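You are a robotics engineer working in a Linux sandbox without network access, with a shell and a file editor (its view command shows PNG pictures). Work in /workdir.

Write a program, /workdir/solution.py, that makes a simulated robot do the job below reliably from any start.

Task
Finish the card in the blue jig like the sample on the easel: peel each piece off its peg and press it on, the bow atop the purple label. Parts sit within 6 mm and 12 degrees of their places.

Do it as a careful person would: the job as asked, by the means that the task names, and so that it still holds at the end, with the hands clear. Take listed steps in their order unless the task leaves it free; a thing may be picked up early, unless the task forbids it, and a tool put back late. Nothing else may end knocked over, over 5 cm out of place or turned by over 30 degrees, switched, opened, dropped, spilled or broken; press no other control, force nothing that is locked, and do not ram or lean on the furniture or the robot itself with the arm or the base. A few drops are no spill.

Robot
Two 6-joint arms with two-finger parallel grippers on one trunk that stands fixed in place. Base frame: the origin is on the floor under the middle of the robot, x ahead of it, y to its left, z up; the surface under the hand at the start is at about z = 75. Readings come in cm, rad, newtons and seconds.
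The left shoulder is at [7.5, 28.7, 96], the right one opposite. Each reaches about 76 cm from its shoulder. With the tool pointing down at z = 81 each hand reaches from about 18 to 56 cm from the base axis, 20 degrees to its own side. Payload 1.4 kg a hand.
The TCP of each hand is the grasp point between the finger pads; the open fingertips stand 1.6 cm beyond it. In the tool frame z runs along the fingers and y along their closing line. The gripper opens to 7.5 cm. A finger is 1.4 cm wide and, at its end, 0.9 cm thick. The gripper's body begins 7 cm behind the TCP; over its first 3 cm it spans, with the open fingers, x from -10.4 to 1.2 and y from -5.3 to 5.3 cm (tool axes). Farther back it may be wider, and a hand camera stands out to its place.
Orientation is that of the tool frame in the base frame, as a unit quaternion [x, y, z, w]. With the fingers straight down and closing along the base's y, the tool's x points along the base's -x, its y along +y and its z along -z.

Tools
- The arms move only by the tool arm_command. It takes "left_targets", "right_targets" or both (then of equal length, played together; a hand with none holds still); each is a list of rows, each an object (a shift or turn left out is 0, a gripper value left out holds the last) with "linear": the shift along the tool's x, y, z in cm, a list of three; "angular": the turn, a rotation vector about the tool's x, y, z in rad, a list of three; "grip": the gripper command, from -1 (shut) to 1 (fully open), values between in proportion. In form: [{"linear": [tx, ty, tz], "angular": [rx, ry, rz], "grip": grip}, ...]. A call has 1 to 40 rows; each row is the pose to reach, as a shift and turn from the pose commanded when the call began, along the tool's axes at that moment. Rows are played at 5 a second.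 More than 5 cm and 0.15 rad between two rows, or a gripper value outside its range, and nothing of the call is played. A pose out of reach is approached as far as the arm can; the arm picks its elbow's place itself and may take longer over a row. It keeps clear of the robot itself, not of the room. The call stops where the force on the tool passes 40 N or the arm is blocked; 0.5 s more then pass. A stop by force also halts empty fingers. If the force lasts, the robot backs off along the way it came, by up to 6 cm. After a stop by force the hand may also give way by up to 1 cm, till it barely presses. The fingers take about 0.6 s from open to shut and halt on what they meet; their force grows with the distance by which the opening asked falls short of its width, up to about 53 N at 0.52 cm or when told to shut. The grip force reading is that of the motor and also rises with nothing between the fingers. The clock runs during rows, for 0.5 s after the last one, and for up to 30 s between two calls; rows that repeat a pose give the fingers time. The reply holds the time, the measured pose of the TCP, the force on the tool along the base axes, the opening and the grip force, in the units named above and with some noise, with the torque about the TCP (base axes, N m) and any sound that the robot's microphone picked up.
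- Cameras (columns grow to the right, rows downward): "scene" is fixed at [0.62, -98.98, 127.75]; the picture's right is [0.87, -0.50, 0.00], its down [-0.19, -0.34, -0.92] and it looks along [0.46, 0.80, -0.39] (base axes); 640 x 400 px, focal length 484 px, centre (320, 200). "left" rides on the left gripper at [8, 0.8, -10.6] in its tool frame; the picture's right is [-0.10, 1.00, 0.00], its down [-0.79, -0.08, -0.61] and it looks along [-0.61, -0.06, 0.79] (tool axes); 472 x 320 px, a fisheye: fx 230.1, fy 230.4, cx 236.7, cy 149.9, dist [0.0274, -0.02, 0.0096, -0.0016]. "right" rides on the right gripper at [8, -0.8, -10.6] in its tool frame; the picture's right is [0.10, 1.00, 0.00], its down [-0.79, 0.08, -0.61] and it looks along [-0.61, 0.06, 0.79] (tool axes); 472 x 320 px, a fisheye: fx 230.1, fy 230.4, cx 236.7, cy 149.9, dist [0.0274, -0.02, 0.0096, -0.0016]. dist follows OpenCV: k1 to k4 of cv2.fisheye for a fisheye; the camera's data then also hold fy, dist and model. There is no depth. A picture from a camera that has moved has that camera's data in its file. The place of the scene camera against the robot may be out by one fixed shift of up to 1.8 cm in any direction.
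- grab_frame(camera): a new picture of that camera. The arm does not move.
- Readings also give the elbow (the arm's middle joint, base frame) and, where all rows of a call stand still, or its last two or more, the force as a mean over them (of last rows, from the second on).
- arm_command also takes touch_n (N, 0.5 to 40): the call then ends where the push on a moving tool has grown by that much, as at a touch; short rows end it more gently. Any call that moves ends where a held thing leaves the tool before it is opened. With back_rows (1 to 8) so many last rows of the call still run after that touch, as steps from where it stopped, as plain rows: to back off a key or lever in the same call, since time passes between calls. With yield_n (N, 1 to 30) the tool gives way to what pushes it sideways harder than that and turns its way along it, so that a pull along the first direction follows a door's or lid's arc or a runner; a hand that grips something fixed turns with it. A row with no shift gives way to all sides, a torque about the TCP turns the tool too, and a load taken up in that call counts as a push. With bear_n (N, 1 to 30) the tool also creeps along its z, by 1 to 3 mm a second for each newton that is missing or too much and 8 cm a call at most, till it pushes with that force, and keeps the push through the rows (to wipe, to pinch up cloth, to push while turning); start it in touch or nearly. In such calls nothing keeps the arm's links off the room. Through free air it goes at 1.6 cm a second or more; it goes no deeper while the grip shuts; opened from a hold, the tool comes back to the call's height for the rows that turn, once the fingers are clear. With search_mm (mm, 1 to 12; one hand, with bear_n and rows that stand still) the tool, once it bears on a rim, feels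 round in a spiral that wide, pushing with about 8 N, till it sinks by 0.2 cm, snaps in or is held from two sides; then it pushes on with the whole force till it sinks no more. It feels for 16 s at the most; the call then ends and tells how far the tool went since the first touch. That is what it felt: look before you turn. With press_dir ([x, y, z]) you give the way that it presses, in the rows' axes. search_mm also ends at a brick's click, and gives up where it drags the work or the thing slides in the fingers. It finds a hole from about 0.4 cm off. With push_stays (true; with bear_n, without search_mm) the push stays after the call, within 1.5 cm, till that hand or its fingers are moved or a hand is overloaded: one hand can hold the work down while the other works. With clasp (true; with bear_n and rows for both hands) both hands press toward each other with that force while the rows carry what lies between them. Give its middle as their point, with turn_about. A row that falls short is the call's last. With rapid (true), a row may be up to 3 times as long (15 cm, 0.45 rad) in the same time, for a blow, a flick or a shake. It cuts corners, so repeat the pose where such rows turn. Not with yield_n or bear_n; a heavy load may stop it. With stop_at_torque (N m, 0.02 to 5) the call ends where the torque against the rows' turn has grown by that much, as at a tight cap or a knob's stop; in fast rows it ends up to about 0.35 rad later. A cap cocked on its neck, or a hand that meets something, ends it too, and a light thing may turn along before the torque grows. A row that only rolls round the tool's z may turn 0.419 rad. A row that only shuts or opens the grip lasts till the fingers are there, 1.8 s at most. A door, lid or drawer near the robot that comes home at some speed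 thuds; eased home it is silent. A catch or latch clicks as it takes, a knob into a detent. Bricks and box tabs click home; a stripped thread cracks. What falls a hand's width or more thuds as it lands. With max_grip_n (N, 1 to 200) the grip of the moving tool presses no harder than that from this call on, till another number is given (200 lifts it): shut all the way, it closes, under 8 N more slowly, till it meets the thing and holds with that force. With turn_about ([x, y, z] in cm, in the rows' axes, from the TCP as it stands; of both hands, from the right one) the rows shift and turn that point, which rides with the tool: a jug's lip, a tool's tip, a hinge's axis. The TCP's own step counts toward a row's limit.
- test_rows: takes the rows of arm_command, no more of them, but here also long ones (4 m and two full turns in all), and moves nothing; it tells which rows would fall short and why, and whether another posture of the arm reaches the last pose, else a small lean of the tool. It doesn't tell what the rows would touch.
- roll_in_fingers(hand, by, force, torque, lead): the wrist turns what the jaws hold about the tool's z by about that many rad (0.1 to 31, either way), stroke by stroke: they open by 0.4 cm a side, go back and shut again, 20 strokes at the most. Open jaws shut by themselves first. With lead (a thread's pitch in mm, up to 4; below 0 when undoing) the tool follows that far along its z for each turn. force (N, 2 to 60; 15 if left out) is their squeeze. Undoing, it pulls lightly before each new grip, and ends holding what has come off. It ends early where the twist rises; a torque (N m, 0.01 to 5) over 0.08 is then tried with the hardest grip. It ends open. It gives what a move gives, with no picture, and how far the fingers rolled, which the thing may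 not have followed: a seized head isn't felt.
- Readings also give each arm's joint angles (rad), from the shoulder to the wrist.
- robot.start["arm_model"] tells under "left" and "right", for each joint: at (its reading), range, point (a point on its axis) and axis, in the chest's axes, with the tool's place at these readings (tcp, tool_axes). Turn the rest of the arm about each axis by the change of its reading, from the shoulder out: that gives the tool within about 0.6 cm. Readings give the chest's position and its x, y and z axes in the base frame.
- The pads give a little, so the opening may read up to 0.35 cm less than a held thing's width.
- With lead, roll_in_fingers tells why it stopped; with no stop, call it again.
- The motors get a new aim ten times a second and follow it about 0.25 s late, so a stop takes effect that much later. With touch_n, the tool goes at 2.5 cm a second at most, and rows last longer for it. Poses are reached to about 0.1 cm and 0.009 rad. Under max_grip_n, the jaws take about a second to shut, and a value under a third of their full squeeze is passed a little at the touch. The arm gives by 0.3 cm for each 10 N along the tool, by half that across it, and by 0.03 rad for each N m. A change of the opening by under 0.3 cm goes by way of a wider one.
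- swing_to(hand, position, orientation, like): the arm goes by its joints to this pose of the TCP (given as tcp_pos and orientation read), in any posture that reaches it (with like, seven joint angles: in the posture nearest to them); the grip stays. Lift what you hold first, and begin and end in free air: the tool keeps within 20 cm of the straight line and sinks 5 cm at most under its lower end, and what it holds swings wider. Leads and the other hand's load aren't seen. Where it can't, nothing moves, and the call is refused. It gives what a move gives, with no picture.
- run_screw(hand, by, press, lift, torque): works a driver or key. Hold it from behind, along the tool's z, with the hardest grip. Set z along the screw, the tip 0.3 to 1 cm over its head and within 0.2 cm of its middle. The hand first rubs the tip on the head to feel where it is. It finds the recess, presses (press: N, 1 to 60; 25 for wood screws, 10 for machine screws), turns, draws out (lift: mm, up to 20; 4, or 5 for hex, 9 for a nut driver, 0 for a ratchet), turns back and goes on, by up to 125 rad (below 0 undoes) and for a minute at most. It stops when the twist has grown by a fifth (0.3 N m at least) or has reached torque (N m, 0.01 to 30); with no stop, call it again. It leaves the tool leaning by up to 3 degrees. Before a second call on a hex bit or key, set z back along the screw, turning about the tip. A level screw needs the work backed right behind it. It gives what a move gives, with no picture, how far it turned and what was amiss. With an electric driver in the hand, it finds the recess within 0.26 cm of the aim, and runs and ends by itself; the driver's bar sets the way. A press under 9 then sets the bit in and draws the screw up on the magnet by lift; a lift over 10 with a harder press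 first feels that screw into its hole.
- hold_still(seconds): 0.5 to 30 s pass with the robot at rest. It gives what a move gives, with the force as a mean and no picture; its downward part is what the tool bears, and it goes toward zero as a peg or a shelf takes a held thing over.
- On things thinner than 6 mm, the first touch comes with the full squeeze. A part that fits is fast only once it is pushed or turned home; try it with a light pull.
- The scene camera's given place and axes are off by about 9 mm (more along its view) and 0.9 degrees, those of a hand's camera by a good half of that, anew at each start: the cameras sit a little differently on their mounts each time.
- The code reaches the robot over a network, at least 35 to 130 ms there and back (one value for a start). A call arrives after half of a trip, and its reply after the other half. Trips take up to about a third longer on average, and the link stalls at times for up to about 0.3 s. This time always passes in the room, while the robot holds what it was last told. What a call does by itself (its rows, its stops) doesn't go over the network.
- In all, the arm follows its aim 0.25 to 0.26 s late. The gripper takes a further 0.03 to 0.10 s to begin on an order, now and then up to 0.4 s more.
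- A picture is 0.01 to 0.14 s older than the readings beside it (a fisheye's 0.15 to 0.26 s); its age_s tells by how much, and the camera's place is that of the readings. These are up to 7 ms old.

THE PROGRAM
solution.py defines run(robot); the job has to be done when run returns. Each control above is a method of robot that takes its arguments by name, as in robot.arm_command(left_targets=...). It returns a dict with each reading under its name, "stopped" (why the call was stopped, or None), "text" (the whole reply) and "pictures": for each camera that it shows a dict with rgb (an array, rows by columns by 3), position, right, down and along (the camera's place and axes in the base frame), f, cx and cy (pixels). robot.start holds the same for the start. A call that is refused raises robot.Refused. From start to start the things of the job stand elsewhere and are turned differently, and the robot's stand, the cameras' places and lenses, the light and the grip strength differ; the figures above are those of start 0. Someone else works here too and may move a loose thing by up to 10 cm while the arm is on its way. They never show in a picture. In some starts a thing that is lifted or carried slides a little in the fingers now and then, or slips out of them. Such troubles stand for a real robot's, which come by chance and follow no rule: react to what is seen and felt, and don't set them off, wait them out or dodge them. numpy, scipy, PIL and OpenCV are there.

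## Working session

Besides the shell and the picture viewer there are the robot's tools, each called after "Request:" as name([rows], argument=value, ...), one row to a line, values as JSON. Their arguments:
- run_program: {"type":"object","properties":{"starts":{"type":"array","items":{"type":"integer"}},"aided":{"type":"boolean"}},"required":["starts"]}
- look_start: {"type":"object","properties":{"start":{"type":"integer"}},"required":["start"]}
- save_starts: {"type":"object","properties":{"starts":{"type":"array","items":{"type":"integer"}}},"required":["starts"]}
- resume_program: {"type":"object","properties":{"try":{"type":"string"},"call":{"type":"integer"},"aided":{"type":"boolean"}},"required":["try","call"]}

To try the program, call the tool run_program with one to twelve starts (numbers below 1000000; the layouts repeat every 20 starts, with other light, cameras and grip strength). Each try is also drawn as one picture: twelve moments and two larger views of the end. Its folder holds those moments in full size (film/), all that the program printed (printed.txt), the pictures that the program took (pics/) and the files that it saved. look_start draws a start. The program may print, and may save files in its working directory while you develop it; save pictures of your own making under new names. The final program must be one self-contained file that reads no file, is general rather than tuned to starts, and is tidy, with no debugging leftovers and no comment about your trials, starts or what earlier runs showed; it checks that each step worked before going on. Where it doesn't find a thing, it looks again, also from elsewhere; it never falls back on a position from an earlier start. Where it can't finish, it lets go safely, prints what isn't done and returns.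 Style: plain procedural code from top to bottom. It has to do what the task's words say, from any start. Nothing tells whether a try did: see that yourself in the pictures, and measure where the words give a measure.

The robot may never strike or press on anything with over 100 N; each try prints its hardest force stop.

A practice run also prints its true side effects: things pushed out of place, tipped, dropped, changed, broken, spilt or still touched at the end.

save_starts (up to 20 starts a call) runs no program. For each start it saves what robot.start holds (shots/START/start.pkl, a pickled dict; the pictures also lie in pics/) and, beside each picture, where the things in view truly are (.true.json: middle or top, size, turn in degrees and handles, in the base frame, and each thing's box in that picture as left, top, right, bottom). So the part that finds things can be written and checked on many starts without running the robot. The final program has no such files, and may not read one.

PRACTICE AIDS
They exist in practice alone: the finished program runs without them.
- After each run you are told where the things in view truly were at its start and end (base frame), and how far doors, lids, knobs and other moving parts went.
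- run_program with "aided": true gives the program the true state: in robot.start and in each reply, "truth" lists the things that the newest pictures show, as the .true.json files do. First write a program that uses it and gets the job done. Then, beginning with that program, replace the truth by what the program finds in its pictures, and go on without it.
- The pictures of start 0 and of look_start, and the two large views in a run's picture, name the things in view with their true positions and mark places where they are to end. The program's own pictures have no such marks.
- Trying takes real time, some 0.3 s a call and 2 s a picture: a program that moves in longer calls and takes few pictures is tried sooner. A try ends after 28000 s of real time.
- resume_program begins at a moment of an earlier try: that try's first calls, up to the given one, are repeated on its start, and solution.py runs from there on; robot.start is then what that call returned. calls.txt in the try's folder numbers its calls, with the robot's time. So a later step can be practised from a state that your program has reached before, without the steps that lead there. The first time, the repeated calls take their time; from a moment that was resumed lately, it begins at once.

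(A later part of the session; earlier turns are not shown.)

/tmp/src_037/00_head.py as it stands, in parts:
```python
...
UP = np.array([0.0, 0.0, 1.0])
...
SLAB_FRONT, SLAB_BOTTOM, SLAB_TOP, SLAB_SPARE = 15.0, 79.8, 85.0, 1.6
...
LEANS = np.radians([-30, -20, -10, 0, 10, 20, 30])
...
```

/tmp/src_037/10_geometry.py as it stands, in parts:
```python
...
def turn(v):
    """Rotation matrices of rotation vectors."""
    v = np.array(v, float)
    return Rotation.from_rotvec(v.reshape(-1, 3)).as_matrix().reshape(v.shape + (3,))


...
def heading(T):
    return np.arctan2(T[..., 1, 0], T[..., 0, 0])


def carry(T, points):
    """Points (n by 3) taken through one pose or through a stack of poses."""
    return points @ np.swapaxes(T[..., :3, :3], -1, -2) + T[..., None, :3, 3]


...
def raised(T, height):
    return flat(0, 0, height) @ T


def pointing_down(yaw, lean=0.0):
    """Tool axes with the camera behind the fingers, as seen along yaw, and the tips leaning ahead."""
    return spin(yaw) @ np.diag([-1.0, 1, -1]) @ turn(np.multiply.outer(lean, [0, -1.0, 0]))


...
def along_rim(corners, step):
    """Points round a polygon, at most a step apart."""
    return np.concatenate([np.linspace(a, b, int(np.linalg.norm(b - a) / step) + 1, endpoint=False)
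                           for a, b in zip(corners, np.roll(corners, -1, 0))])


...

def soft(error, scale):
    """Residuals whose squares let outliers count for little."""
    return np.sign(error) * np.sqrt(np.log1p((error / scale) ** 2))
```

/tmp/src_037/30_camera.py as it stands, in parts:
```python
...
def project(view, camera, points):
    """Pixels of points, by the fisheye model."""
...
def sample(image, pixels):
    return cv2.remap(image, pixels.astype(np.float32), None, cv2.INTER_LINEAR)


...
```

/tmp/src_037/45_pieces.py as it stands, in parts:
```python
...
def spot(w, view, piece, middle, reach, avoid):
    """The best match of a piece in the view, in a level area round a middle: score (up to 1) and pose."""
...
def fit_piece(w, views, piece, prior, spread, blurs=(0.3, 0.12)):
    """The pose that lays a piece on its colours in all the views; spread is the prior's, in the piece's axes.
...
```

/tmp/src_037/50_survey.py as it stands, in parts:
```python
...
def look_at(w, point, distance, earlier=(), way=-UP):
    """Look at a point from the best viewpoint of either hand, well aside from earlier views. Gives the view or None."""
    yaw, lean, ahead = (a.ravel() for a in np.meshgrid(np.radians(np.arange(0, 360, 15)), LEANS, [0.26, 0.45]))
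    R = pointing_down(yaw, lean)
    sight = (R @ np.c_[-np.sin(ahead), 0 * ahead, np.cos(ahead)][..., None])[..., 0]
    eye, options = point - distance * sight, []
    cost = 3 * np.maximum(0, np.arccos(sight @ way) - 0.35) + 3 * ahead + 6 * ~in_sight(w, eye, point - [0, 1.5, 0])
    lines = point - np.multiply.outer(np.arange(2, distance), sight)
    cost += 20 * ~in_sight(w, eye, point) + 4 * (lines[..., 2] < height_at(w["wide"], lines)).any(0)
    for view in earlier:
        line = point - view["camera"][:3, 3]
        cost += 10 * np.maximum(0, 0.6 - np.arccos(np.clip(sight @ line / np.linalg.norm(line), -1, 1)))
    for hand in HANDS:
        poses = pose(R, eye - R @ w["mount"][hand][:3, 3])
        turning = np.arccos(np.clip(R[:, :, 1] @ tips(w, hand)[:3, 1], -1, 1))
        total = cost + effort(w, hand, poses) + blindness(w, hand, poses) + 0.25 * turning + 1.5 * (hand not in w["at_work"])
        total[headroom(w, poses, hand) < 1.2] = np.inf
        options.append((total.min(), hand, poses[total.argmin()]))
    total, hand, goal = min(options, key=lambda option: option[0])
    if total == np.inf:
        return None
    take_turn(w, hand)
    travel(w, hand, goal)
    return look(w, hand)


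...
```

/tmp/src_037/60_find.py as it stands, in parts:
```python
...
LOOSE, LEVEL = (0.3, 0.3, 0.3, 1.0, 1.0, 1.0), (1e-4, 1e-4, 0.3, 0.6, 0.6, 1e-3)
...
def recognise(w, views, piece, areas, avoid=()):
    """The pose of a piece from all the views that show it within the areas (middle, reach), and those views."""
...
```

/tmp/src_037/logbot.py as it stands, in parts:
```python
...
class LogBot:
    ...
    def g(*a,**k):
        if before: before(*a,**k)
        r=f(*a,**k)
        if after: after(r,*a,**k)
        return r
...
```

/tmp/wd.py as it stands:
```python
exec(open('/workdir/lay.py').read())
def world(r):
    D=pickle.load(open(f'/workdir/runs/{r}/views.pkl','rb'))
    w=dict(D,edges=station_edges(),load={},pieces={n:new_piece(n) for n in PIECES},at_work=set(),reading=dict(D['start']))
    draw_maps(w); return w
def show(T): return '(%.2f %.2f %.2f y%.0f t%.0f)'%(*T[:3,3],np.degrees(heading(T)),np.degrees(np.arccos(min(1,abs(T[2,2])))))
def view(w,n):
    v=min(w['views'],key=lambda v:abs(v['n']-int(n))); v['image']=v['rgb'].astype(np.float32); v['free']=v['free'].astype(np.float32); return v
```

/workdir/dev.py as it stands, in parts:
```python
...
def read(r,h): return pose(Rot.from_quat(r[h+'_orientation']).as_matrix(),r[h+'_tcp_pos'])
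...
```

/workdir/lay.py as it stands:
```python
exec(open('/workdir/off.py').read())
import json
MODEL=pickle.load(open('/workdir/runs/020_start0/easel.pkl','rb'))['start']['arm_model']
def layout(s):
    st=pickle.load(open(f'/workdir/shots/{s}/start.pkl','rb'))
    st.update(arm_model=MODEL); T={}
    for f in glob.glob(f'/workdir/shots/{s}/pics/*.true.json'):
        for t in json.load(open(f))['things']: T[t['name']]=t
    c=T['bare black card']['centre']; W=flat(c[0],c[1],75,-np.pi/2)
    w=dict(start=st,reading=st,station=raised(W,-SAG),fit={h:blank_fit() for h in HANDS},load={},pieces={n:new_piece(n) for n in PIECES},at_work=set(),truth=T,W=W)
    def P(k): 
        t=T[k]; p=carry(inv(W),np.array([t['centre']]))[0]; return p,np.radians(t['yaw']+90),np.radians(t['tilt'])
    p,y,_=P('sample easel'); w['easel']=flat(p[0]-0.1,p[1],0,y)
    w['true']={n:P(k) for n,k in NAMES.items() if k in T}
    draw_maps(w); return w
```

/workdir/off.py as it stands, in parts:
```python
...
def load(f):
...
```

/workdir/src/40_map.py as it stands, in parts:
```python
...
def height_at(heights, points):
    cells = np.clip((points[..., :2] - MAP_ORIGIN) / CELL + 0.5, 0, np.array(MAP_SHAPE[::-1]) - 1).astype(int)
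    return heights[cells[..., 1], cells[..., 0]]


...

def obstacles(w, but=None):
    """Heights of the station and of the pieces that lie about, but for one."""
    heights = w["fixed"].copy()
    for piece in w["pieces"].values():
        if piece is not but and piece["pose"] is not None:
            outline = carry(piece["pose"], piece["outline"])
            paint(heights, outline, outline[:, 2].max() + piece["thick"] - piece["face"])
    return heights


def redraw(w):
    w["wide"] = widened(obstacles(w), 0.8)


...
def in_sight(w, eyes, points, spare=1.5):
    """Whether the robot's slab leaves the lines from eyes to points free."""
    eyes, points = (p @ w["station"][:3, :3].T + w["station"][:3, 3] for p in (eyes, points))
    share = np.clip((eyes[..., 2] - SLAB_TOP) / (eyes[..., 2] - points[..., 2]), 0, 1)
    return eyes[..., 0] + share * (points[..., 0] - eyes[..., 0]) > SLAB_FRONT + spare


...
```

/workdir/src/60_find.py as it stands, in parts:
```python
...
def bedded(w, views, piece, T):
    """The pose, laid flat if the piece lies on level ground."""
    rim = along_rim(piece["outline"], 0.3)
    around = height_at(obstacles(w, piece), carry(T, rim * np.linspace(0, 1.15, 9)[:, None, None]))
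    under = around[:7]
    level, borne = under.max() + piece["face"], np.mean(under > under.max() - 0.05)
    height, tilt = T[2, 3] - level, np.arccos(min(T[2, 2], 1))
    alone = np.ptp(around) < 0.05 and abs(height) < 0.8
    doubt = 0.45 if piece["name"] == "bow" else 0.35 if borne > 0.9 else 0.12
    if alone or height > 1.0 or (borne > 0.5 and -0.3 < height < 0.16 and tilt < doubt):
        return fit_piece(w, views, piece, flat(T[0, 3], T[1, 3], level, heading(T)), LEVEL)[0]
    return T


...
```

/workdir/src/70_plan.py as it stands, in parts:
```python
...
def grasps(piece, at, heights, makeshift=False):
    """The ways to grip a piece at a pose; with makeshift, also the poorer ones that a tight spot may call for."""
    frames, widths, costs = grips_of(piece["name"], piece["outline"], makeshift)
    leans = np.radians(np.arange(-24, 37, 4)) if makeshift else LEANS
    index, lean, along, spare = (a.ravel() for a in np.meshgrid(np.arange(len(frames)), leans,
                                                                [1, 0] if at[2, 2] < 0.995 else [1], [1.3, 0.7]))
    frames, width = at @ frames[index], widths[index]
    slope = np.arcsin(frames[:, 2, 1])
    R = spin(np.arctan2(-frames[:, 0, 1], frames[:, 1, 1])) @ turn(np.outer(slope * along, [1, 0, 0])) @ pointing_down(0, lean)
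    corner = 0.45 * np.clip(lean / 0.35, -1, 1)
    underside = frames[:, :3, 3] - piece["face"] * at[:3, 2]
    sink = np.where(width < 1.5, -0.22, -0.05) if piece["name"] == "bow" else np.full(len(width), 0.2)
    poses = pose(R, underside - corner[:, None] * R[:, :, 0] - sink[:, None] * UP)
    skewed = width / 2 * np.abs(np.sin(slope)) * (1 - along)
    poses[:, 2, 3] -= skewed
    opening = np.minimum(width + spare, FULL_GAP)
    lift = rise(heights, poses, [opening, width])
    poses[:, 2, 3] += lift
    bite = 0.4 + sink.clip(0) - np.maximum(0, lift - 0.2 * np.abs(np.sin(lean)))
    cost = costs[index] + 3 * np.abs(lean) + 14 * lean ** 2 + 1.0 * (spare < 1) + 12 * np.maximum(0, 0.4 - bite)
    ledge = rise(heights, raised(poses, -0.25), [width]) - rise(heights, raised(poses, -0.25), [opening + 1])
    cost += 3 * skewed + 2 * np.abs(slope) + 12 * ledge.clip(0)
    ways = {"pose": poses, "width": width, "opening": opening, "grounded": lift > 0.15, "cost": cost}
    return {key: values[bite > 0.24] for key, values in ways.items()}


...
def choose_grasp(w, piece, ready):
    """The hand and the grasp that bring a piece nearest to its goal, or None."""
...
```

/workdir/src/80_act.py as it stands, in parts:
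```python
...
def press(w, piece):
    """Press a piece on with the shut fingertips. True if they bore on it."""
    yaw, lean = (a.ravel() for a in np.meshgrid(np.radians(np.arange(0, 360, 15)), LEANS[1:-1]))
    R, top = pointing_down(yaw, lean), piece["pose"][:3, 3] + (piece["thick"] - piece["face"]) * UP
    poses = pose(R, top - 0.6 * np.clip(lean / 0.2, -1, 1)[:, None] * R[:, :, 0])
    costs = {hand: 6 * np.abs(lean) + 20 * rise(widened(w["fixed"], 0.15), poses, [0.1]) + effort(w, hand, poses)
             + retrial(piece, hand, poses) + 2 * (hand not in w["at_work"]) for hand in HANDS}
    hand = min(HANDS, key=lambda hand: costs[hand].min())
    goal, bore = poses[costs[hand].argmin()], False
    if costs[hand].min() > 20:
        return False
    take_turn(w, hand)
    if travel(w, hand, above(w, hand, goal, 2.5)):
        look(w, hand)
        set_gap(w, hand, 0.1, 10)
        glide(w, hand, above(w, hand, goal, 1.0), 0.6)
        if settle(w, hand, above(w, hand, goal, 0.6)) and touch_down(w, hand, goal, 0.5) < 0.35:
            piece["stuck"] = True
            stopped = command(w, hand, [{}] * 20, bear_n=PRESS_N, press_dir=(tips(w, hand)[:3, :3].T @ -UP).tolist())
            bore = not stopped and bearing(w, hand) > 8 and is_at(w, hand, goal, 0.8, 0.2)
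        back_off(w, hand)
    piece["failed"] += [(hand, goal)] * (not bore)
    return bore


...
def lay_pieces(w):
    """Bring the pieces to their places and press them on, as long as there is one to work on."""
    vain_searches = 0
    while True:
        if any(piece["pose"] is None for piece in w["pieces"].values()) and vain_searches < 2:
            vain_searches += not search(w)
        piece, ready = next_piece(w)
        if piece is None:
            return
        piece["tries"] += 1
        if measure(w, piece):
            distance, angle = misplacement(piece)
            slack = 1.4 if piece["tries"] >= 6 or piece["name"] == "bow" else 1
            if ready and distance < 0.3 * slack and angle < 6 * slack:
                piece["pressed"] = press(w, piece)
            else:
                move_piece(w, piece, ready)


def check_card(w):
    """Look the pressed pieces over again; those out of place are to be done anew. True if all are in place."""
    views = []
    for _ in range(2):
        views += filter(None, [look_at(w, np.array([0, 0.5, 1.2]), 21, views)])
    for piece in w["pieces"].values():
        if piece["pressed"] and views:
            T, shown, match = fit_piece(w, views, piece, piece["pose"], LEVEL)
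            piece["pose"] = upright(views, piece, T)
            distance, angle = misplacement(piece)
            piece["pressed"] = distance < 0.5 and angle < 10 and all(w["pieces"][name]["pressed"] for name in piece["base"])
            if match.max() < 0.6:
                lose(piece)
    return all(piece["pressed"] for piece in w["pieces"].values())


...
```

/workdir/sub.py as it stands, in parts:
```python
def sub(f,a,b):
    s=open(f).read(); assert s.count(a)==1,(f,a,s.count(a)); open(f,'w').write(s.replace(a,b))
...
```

View /tmp/v.png

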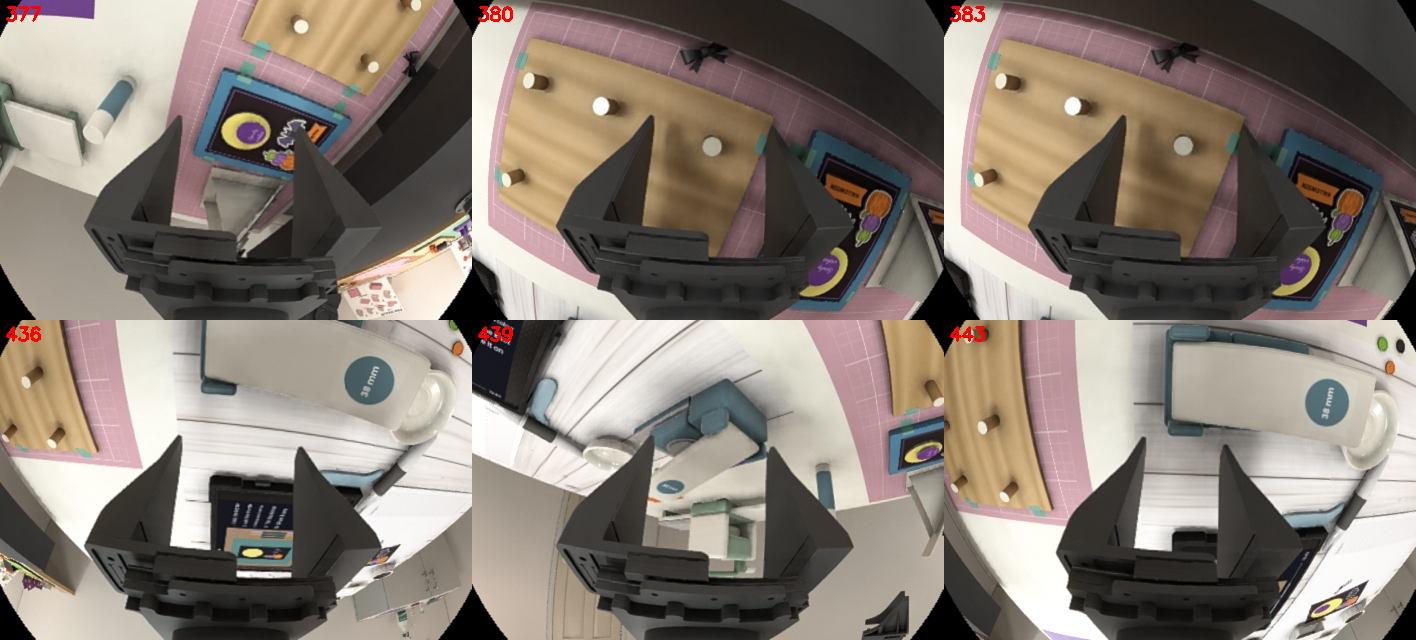

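```bash
cd /workdir && cat > /tmp/t.py <<'E'
exec(open('/tmp/wd.py').read())
import re
out=[]
for f in sorted(glob.glob('runs/03[4-8]_*/views.pkl')):
    r=f.split('/')[1]; D=pickle.load(open(f,'rb')); S=D['station']
    s=int(r.split('start')[1])%20; c=layout(s)['W'][:3,3]
    # slab edge: darkest step along the line of sight
    res=[]
    for v in D['views']:
        if not v['located']: continue
        ys=np.arange(-40,40,2.); xs=np.arange(12.5,17.5,0.05)
        P=np.stack(np.broadcast_arrays(xs[None],ys[:,None],85.0),-1)
        Pc=P@inv(S)[:3,:3].T+inv(S)[:3,3]; eye=v['camera'][:3,3]
        if eye[2]<13: continue
        px=project(v,v['camera'],Pc); fr=sample(v['free'].astype(np.float32),px); g=sample(v['rgb'].astype(np.float32).mean(2),px)
        hit=eye+(Pc-eye)*(eye[2]/(eye[2]-Pc[...,2:]))
        d=g[:,6:]-g[:,:-6]
        for i in range(len(ys)):
            if fr[i].min()>0.99 and d[i].max()>50 and g[i,:8].max()<90 and np.linalg.norm(Pc[i,50]-eye)<16 and hit[i,50,1]>-11.5: res.append(xs[3+d[i].argmax()])
    print(r,(S[:3,3]-c).round(2),np.degrees(heading(S)).round(1),len(res),np.percentile(res,[10,50,90]).round(2) if res else '')
E
python /tmp/t.py
```

```text
034_start1 [ 0.  -0.1 -0.4] -90.2 0 
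034_start4 [ 0.15  0.12 -0.41] -90.3 0 
034_start5 [-0.09 -0.13 -0.41] -90.0 0 
034_start6 [ 0.21  0.09 -0.5 ] -90.5 0 
035_start10 [ 0.    0.08 -0.33] -90.0 0 
035_start11 [-0.2  -0.47 -0.34] -90.0 0 
035_start13 [-0.03 -0.11 -0.46] -90.0 0 
035_start14 [-0.16 -0.05 -0.32] -89.6 0 
035_start7 [ 0.15 -0.01 -0.51] -90.2 0 
035_start8 [-0.64 -0.06 -0.55] -88.6 0 
036_start17 [-0.09  0.13 -0.39] -90.2 17 [15.8  16.5  17.12]
037_start11 [-0.18 -0.48 -0.34] -90.0 0 
037_start15 [ 0.15 -0.35 -0.43] -90.4 0 
037_start16 [ 0.4  -0.48 -0.57] -90.7 0 
037_start18 [ 0.3   0.53 -0.52] -90.6 0 
037_start2 [ 0.    0.16 -0.41] -90.4 0 
037_start9 [-0.01  0.34 -0.57] -89.9 0 
038_start1 [ 0.   -0.11 -0.4 ] -90.1 0 
038_start13 [-0.03 -0.11 -0.48] -90.0 0 
038_start17 [-0.07  0.14 -0.4 ] -90.2 21 [16.1  16.5  16.65]
038_start19 [ 0.15  0.18 -0.35] -89.7 25 [16.75 16.9  16.98]
038_start31 [-0.4  -0.57 -0.42] -89.9 0 
038_start5 [-0.09 -0.13 -0.41] -90.1 0 
```

```bash
cd /workdir && cat > /tmp/t.py <<'E'
exec(open('/tmp/wd.py').read())
out=[]
for r,n in [('038_start17',380),('038_start17',374),('038_start17',377),('038_start19',80),('038_start19',314),('038_start1',20)]:
    w=world(r); v=view(w,n); S=w['station']; im=v['rgb'][...,::-1].copy()
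    im=(255*(im/255)**0.6).astype(np.uint8)
    for x,z,col in [(15,85,(0,0,255)),(16.5,85,(0,255,0)),(15,79.8,(255,0,0))]:
        P=np.c_[np.full(160,x),np.linspace(-40,40,160),np.full(160,z)]
        for u in project(v,v['camera'],carry(inv(S),P)): cv2.circle(im,(int(u[0]),int(u[1])),1,col,-1)
    print(carry(S,v['camera'][None,:3,3]).round(1))
    out.append(im)
cv2.imwrite('/tmp/v.png',np.vstack([np.hstack(out[i:i+3]) for i in range(0,len(out),3)]))
E
python /tmp/t.py
```

```text
[[20.5 -4.5 91.6]]
[[ 14.9 -11.8  97.8]]
[[36.7 -6.5 96.5]]
[[ 18.9 -11.1  92.4]]
[[ 19.1 -11.8  92.4]]
[[ 28.   35.8 104.7]]
```

View /tmp/v.png

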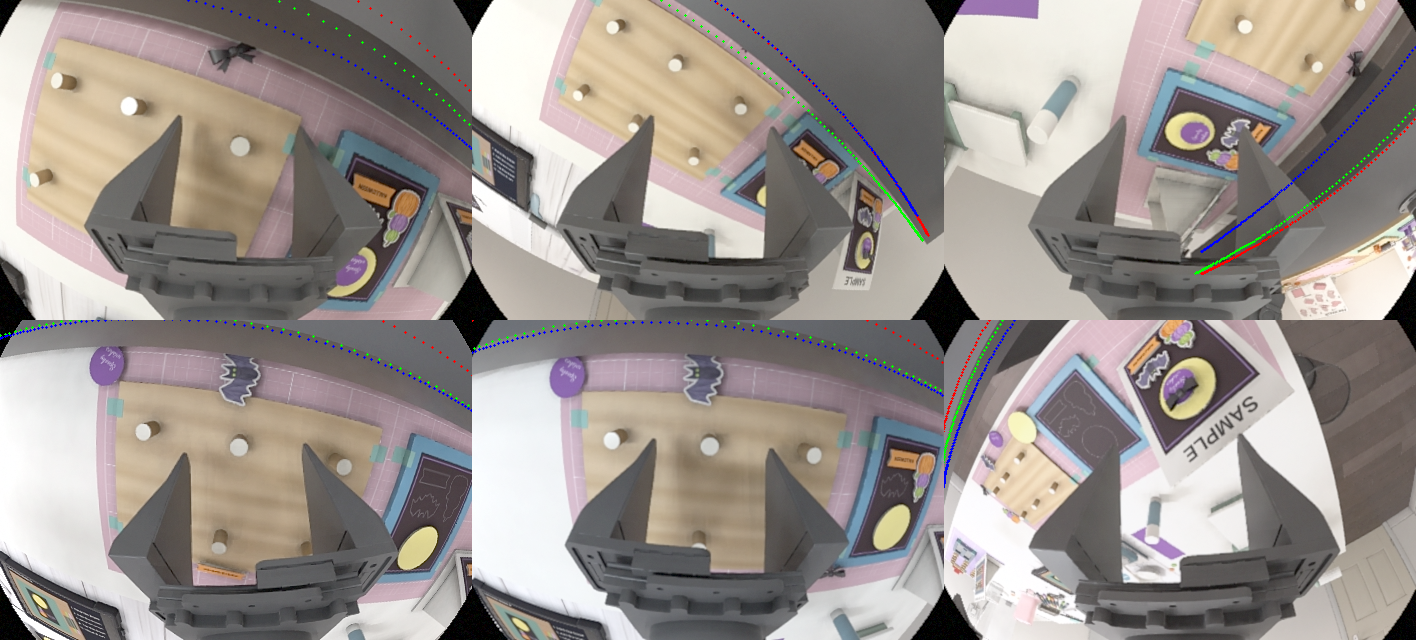

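```bash
cd /workdir && cat > /tmp/t.py <<'E'
exec(open('/tmp/wd.py').read())
out=[]
for r,n in [('038_start17',380),('038_start17',374),('038_start17',377),('038_start19',80),('038_start19',314),('038_start19',270)]:
    w=world(r); v=view(w,n); S=w['station']; im=v['rgb'][...,::-1].copy()
    im=(255*(im/255)**0.6).astype(np.uint8)
    for x,z,col in [(16.5,84.6,(0,255,0)),(16.5,79.6,(255,0,0))]:
        P=np.c_[np.full(160,x),np.linspace(-40,40,160),np.full(160,z)]
        for u in project(v,v['camera'],carry(inv(S),P)): cv2.circle(im,(int(u[0]),int(u[1])),1,col,-1)
    print(carry(S,v['camera'][None,:3,3]).round(1))
    out.append(im)
cv2.imwrite('/tmp/v.png',np.vstack([np.hstack(out[i:i+3]) for i in range(0,len(out),3)]))
E
python /tmp/t.py; grep -n 'in_sight\|SLAB_' src/[0-9]*.py
```

```text
[[20.5 -4.5 91.6]]
[[ 14.9 -11.8  97.8]]
[[36.7 -6.5 96.5]]
[[ 18.9 -11.1  92.4]]
[[ 19.1 -11.8  92.4]]
[[24.5 12.6 93. ]]
src/00_head.py:58:SLAB_FRONT, SLAB_BOTTOM, SLAB_TOP, SLAB_SPARE = 15.0, 79.8, 85.0, 1.6
src/30_camera.py:47:    return view["free"] * (points[..., 1] > TABLE_EDGE) * in_sight(w, eye, points)
src/30_camera.py:175:    enough = max(25, 0.4 * (shown & in_sight(w, (prior @ mount)[:3, 3], edges)).sum())
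src/40_map.py:83:    apart = np.maximum(points[..., 2] - SLAB_TOP, SLAB_BOTTOM - points[..., 2]).clip(0)
src/40_map.py:84:    reach = (SLAB_SPARE + spare) ** 2 - apart ** 2
src/40_map.py:85:    return np.where(reach > 0, SLAB_FRONT + np.sqrt(np.abs(reach)) - points[..., 0], -9).max(-1)
src/40_map.py:107:def in_sight(w, eyes, points, spare=1.5):
src/40_map.py:110:    share = np.clip((eyes[..., 2] - SLAB_TOP) / (eyes[..., 2] - points[..., 2]), 0, 1)
src/40_map.py:111:    return eyes[..., 0] + share * (points[..., 0] - eyes[..., 0]) > SLAB_FRONT + spare
src/50_survey.py:22:    cost = 3 * np.maximum(0, np.arccos(sight @ way) - 0.35) + 3 * ahead + 6 * ~in_sight(w, eye, point - [0, 1.5, 0])
src/50_survey.py:24:    cost += 20 * ~in_sight(w, eye, point) + 4 * (lines[..., 2] < height_at(w["wide"], lines)).any(0)
src/80_act.py:44:        elif in_sight(w, view["camera"][:3, 3], piece["pose"][:3, 3], 2.5):
```

View /tmp/v.png

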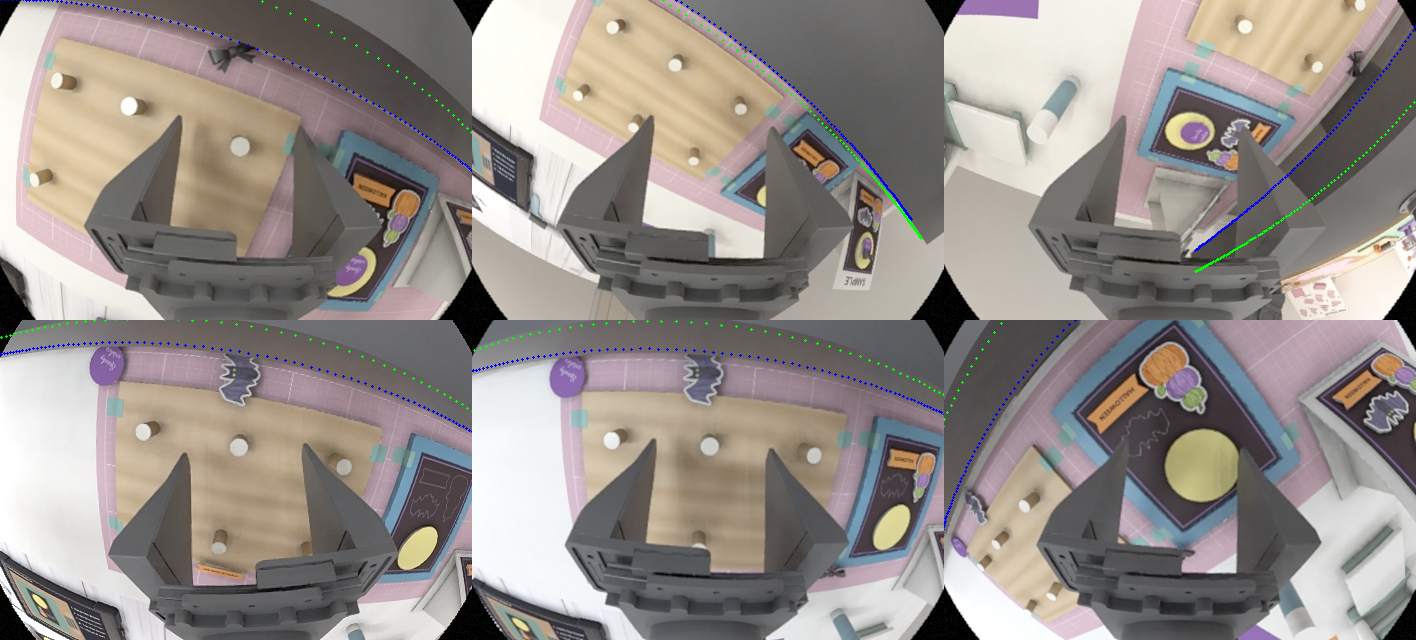

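```bash
cd /workdir && cat > /tmp/p.py <<'E'
from sub import sub,cut
sub('src/40_map.py','def in_sight(w, eyes, points, spare=1.5):','def in_sight(w, eyes, points, spare=0.15):')
sub('src/40_map.py','''    share = np.clip((eyes[..., 2] - SLAB_TOP) / (eyes[..., 2] - points[..., 2]), 0, 1)
    return eyes[..., 0] + share * (points[..., 0] - eyes[..., 0]) > SLAB_FRONT + spare
''','''    shares = np.clip([(eyes[..., 2] - z) / (eyes[..., 2] - points[..., 2]) for z in (SLAB_BOTTOM, SLAB_TOP)], 0, 1)
    return (eyes[..., 0] + shares * (points[..., 0] - eyes[..., 0])).min(0) > SLAB_FRONT + SLAB_SPARE + spare
''')
sub('src/80_act.py','piece["pose"][:3, 3], 2.5)','piece["pose"][:3, 3], 1.0)')
sub('src/50_survey.py','''    yaw, lean, ahead = (a.ravel() for a in np.meshgrid(np.radians(np.arange(0, 360, 15)), LEANS, [0.26, 0.45]))
    R = pointing_down(yaw, lean)
    sight = (R @ np.c_[-np.sin(ahead), 0 * ahead, np.cos(ahead)][..., None])[..., 0]
    eye, options = point - distance * sight, []
    cost = 3 * np.maximum(0, np.arccos(sight @ way) - 0.35) + 3 * ahead + 6 * ~in_sight(w, eye, point - [0, 1.5, 0])
    lines = point - np.multiply.outer(np.arange(2, distance), sight)
    cost += 20 * ~in_sight(w, eye, point) + 4 * (lines[..., 2] < height_at(w["wide"], lines)).any(0)
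''','''    yaw, lean, ahead, aside = combinations(np.radians(np.arange(0, 360, 15)), LEANS, [0.26, 0.45], [-0.35, 0, 0.35])
    R = pointing_down(yaw, lean)
    sight = (R @ turn(np.c_[aside, -ahead, 0 * ahead]))[:, :, 2]
    eye, options = point - distance * sight, []
    lines = point - np.multiply.outer(np.arange(2, distance), sight)
    cost = 3 * (np.maximum(0, np.arccos(sight @ way) - 0.35) + ahead + np.abs(aside))
    cost += 4 * (lines[..., 2] < height_at(w["wide"], lines)).any(0)
    cost += sum(weight * ~in_sight(w, eye, point - [0, beyond, 0]) for beyond, weight in [(0, 20), (0.8, 4), (1.6, 2)])
''')
sub('src/10_geometry.py','''def soft(''','''def combinations(*values):
    return [column.ravel() for column in np.meshgrid(*values)]


def soft(''')
sub('src/70_plan.py','''(a.ravel() for a in np.meshgrid(np.arange(len(frames)), leans,
                                                                [1, 0] if at[2, 2] < 0.995 else [1], [1.3, 0.7]))''','''combinations(np.arange(len(frames)), leans, [1, 0] if at[2, 2] < 0.995 else [1], [1.3, 0.7])''')
sub('src/80_act.py','(a.ravel() for a in np.meshgrid(np.radians(np.arange(0, 360, 15)), LEANS[1:-1]))','combinations(np.radians(np.arange(0, 360, 15)), LEANS[1:-1])')
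sub('src/40_map.py','''def obstacles(w, but=None):
    """Heights of the station and of the pieces that lie about, but for one."""
    heights = w["fixed"].copy()
    for piece in w["pieces"].values():
        if piece is not but and piece["pose"] is not None:''','''def obstacles(w, but=None, loose=True):
    """Heights of the station and of the pieces, but for one; without loose, only of those that are pressed on."""
    heights = w["fixed"].copy()
    for piece in w["pieces"].values():
        if piece is not but and piece["pose"] is not None and (loose or piece["pressed"]):''')
sub('src/60_find.py','''    """The pose, laid flat if the piece lies on level ground."""
    rim = along_rim(piece["outline"], 0.3)
    around = height_at(obstacles(w, piece), carry(T, rim * np.linspace(0, 1.15, 9)[:, None, None]))
''','''    """The pose, raised out of what is under the piece, and laid flat if the piece lies on level ground."""
    rings = along_rim(piece["outline"], 0.3) * np.linspace(0, 1.15, 9)[:, None, None]
    firm = obstacles(w, piece, loose=False)
    for _ in range(2):
        underside = carry(T, rings[:7] - piece["face"] * UP)
        sunk = np.percentile(height_at(firm, underside) - underside[..., 2], 93)
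        if 0.05 < sunk < 1.5:
            T = fit_piece(w, views, piece, raised(T, sunk + 0.05), (0.05, 0.05, 0.3, 0.6, 0.6, 0.01))[0]
    around = height_at(obstacles(w, piece), carry(T, rings))
''')
sub('src/80_act.py','''            slack = 1.4 if piece["tries"] >= 6 or piece["name"] == "bow" else 1
            if ready and distance < 0.3 * slack and angle < 6 * slack:''','''            if ready and distance < 0.44 and angle < 9.5:''')
sub('src/80_act.py','distance < 0.5 and angle < 10 and','distance < 0.53 and angle < 11 and')
E
PYTHONPATH=. python /tmp/p.py && ./build.sh dev && cat > /tmp/t.py <<'E'
exec(open('/tmp/wd.py').read())
def done(w,names):
    for n in names: p=w['pieces'][n]; p['pose']=p['goal'].copy(); p['pressed']=True
    redraw(w)
w=world('038_start19')
for ns in [(80,83),(314,317),(556,559),(611,614)]:
    vs=[view(w,n) for n in ns]; p=w['pieces']['bat']
    T,g=recognise(w,vs,p,[(np.array([22.9,-9.5,0.3]),(3,3))]); p['pose']=T; redraw(w); gr=choose_grasp(w,p,True)
    print(show(T),len(g),gr and (gr['hand'],gr['cost'],show(gr['pose'])))
done(w,['bat','banner','pumpkin','moon','label'])
T,g=recognise(w,[view(w,450),view(w,453)],w['pieces']['bow'],[(np.array([0.46,3.7,2.0]),(3,3))]); print(show(T),len(g))
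w=world('038_start17'); done(w,['bat','banner','pumpkin','moon','label'])
p=w['pieces']['bow']
T,g=recognise(w,[view(w,380),view(w,383)],p,[(np.array([16.7,-10.3,0.3]),(3,3))]); print(T is not None and show(T),len(g))
areas = [((20, 6, 0.7), (32, 19))]
for v in w['views']:
    if 'n' in v and 305<v['n']<500:
        v=view(w,v['n']); s,T=spot(w,v,p,*areas[0],[])
        if s>0.3: T,sh,m=fit_piece(w,[v],p,T,LOOSE[:5]+(0.3,)); print(v['n'],'%.2f'%s,show(T),sh,m,'dist %.0f'%np.linalg.norm(v['camera'][:3,3]-T[:3,3]))
E
python /tmp/t.py
```

```text
(22.93 -9.55 0.51 y-87 t2) 2 ('left', np.float64(10.267514530377069), '(22.92 -9.32 0.20 y-87 t8)')
(22.92 -9.55 0.49 y-87 t2) 2 ('left', np.float64(10.990267893498816), '(22.94 -9.33 0.24 y-87 t8)')
(22.92 -9.55 0.58 y-87 t5) 2 ('left', np.float64(10.74195991298345), '(22.90 -9.30 0.32 y-87 t9)')
(22.92 -9.55 0.63 y-88 t7) 2 ('left', np.float64(11.230150492929925), '(22.89 -9.29 0.42 y-86 t10)')
(1.17 3.76 2.07 y2 t12) 2
False 0
312 0.33 (-0.76 -0.94 0.80 y-163 t6) [1.] [0.74] dist 46
315 0.39 (4.88 -5.63 0.69 y74 t2) [0.94] [0.83] dist 46
318 0.49 (2.77 -6.43 0.71 y0 t5) [1.] [0.74] dist 17
321 0.52 (3.77 -6.45 0.71 y3 t2) [1.] [0.79] dist 18
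324 0.51 (3.72 -6.44 0.70 y1 t4) [1.] [0.82] dist 24
327 0.37 (23.00 24.09 0.60 y24 t16) [1.] [0.79] dist 35
330 0.53 (-0.02 -6.46 0.70 y-4 t2) [0.97] [0.73] dist 40
333 0.46 (16.52 -10.32 0.68 y-150 t9) [0.76] [0.76] dist 24
336 0.39 (3.60 -6.58 0.71 y21 t2) [1.] [0.85] dist 50
339 0.51 (3.76 -6.41 0.70 y4 t3) [1.] [0.78] dist 18
342 0.50 (3.69 -6.41 0.72 y2 t4) [1.] [0.78] dist 18
345 0.52 (3.75 -6.44 0.74 y4 t1) [1.] [0.78] dist 23
348 0.49 (-4.77 5.10 0.70 y-110 t6) [1.] [0.81] dist 40
352 0.49 (-1.10 -0.28 0.71 y-22 t3) [0.8] [0.7] dist 19
355 0.39 (0.28 -0.77 0.69 y28 t7) [0.89] [0.63] dist 18
358 0.42 (-0.59 -1.22 0.72 y-119 t4) [0.84] [0.65] dist 24
361 0.42 (26.64 23.10 0.70 y35 t6) [1.] [0.85] dist 32
367 0.51 (-3.80 -6.61 0.71 y-23 t10) [0.95] [0.76] dist 22
371 0.49 (3.33 -6.46 0.71 y11 t5) [1.] [0.82] dist 41
374 0.54 (-3.83 -6.60 0.74 y-13 t4) [1.] [0.79] dist 35
377 0.46 (16.75 -9.96 0.71 y-144 t4) [0.91] [0.8] dist 29
380 0.52 (-3.92 -6.55 0.71 y-13 t1) [1.] [0.77] dist 25
383 0.53 (-3.79 -6.55 0.74 y-13 t1) [1.] [0.77] dist 25
386 0.55 (3.62 -6.42 0.69 y4 t6) [1.] [0.81] dist 26
389 0.47 (-4.53 5.22 0.72 y-120 t8) [1.] [0.78] dist 43
392 0.41 (-4.76 1.30 0.74 y-73 t7) [0.91] [0.81] dist 53
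396 0.53 (3.81 -6.44 0.71 y3 t1) [0.81] [0.82] dist 21
399 0.54 (3.82 -6.43 0.71 y2 t2) [1.] [0.82] dist 21
403 0.48 (-4.22 -2.70 0.64 y84 t2) [1.] [0.71] dist 24
406 0.42 (-0.50 -1.17 0.76 y0 t6) [0.93] [0.68] dist 29
413 0.44 (-4.75 -2.40 0.66 y87 t2) [1.] [0.74] dist 29
420 0.49 (16.53 -10.09 0.71 y-141 t4) [0.94] [0.8] dist 23
423 0.47 (16.67 -10.02 0.70 y-159 t7) [0.93] [0.81] dist 36
427 0.43 (-4.04 6.51 0.72 y-147 t5) [0.91] [0.88] dist 53
430 0.32 (23.52 22.15 0.70 y77 t9) [1.] [0.87] dist 24
436 0.44 (23.95 20.99 0.67 y73 t5) [1.] [0.87] dist 18
439 0.49 (-4.18 5.96 0.73 y-143 t6) [1.] [0.81] dist 39
443 0.39 (23.41 21.44 0.67 y82 t7) [1.] [0.87] dist 18
451 0.50 (-4.21 6.01 0.70 y-145 t6) [1.] [0.81] dist 39
455 0.44 (0.39 -0.44 0.69 y1 t9) [0.68] [0.73] dist 18
458 0.45 (-4.78 -2.90 0.71 y-98 t17) [1.] [0.79] dist 20
461 0.44 (-4.71 -2.69 0.70 y-99 t11) [1.] [0.75] dist 25
464 0.50 (-4.79 5.17 0.75 y-100 t9) [1.] [0.83] dist 32
467 0.45 (27.00 24.12 0.67 y22 t16) [1.] [0.82] dist 43
470 0.49 (-4.85 -5.39 0.71 y-85 t3) [1.] [0.73] dist 21
474 0.45 (-3.98 5.78 0.70 y-149 t5) [1.] [0.83] dist 47
485 0.38 (-0.62 -6.57 0.70 y178 t4) [1.] [0.84] dist 44
489 0.53 (2.07 -6.42 0.68 y0 t1) [1.] [0.75] dist 17
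492 0.51 (3.11 -6.40 0.73 y0 t3) [1.] [0.79] dist 18
495 0.51 (3.77 -6.44 0.68 y3 t3) [1.] [0.81] dist 23
498 0.52 (0.50 -6.60 0.69 y-5 t1) [0.89] [0.77] dist 24
```

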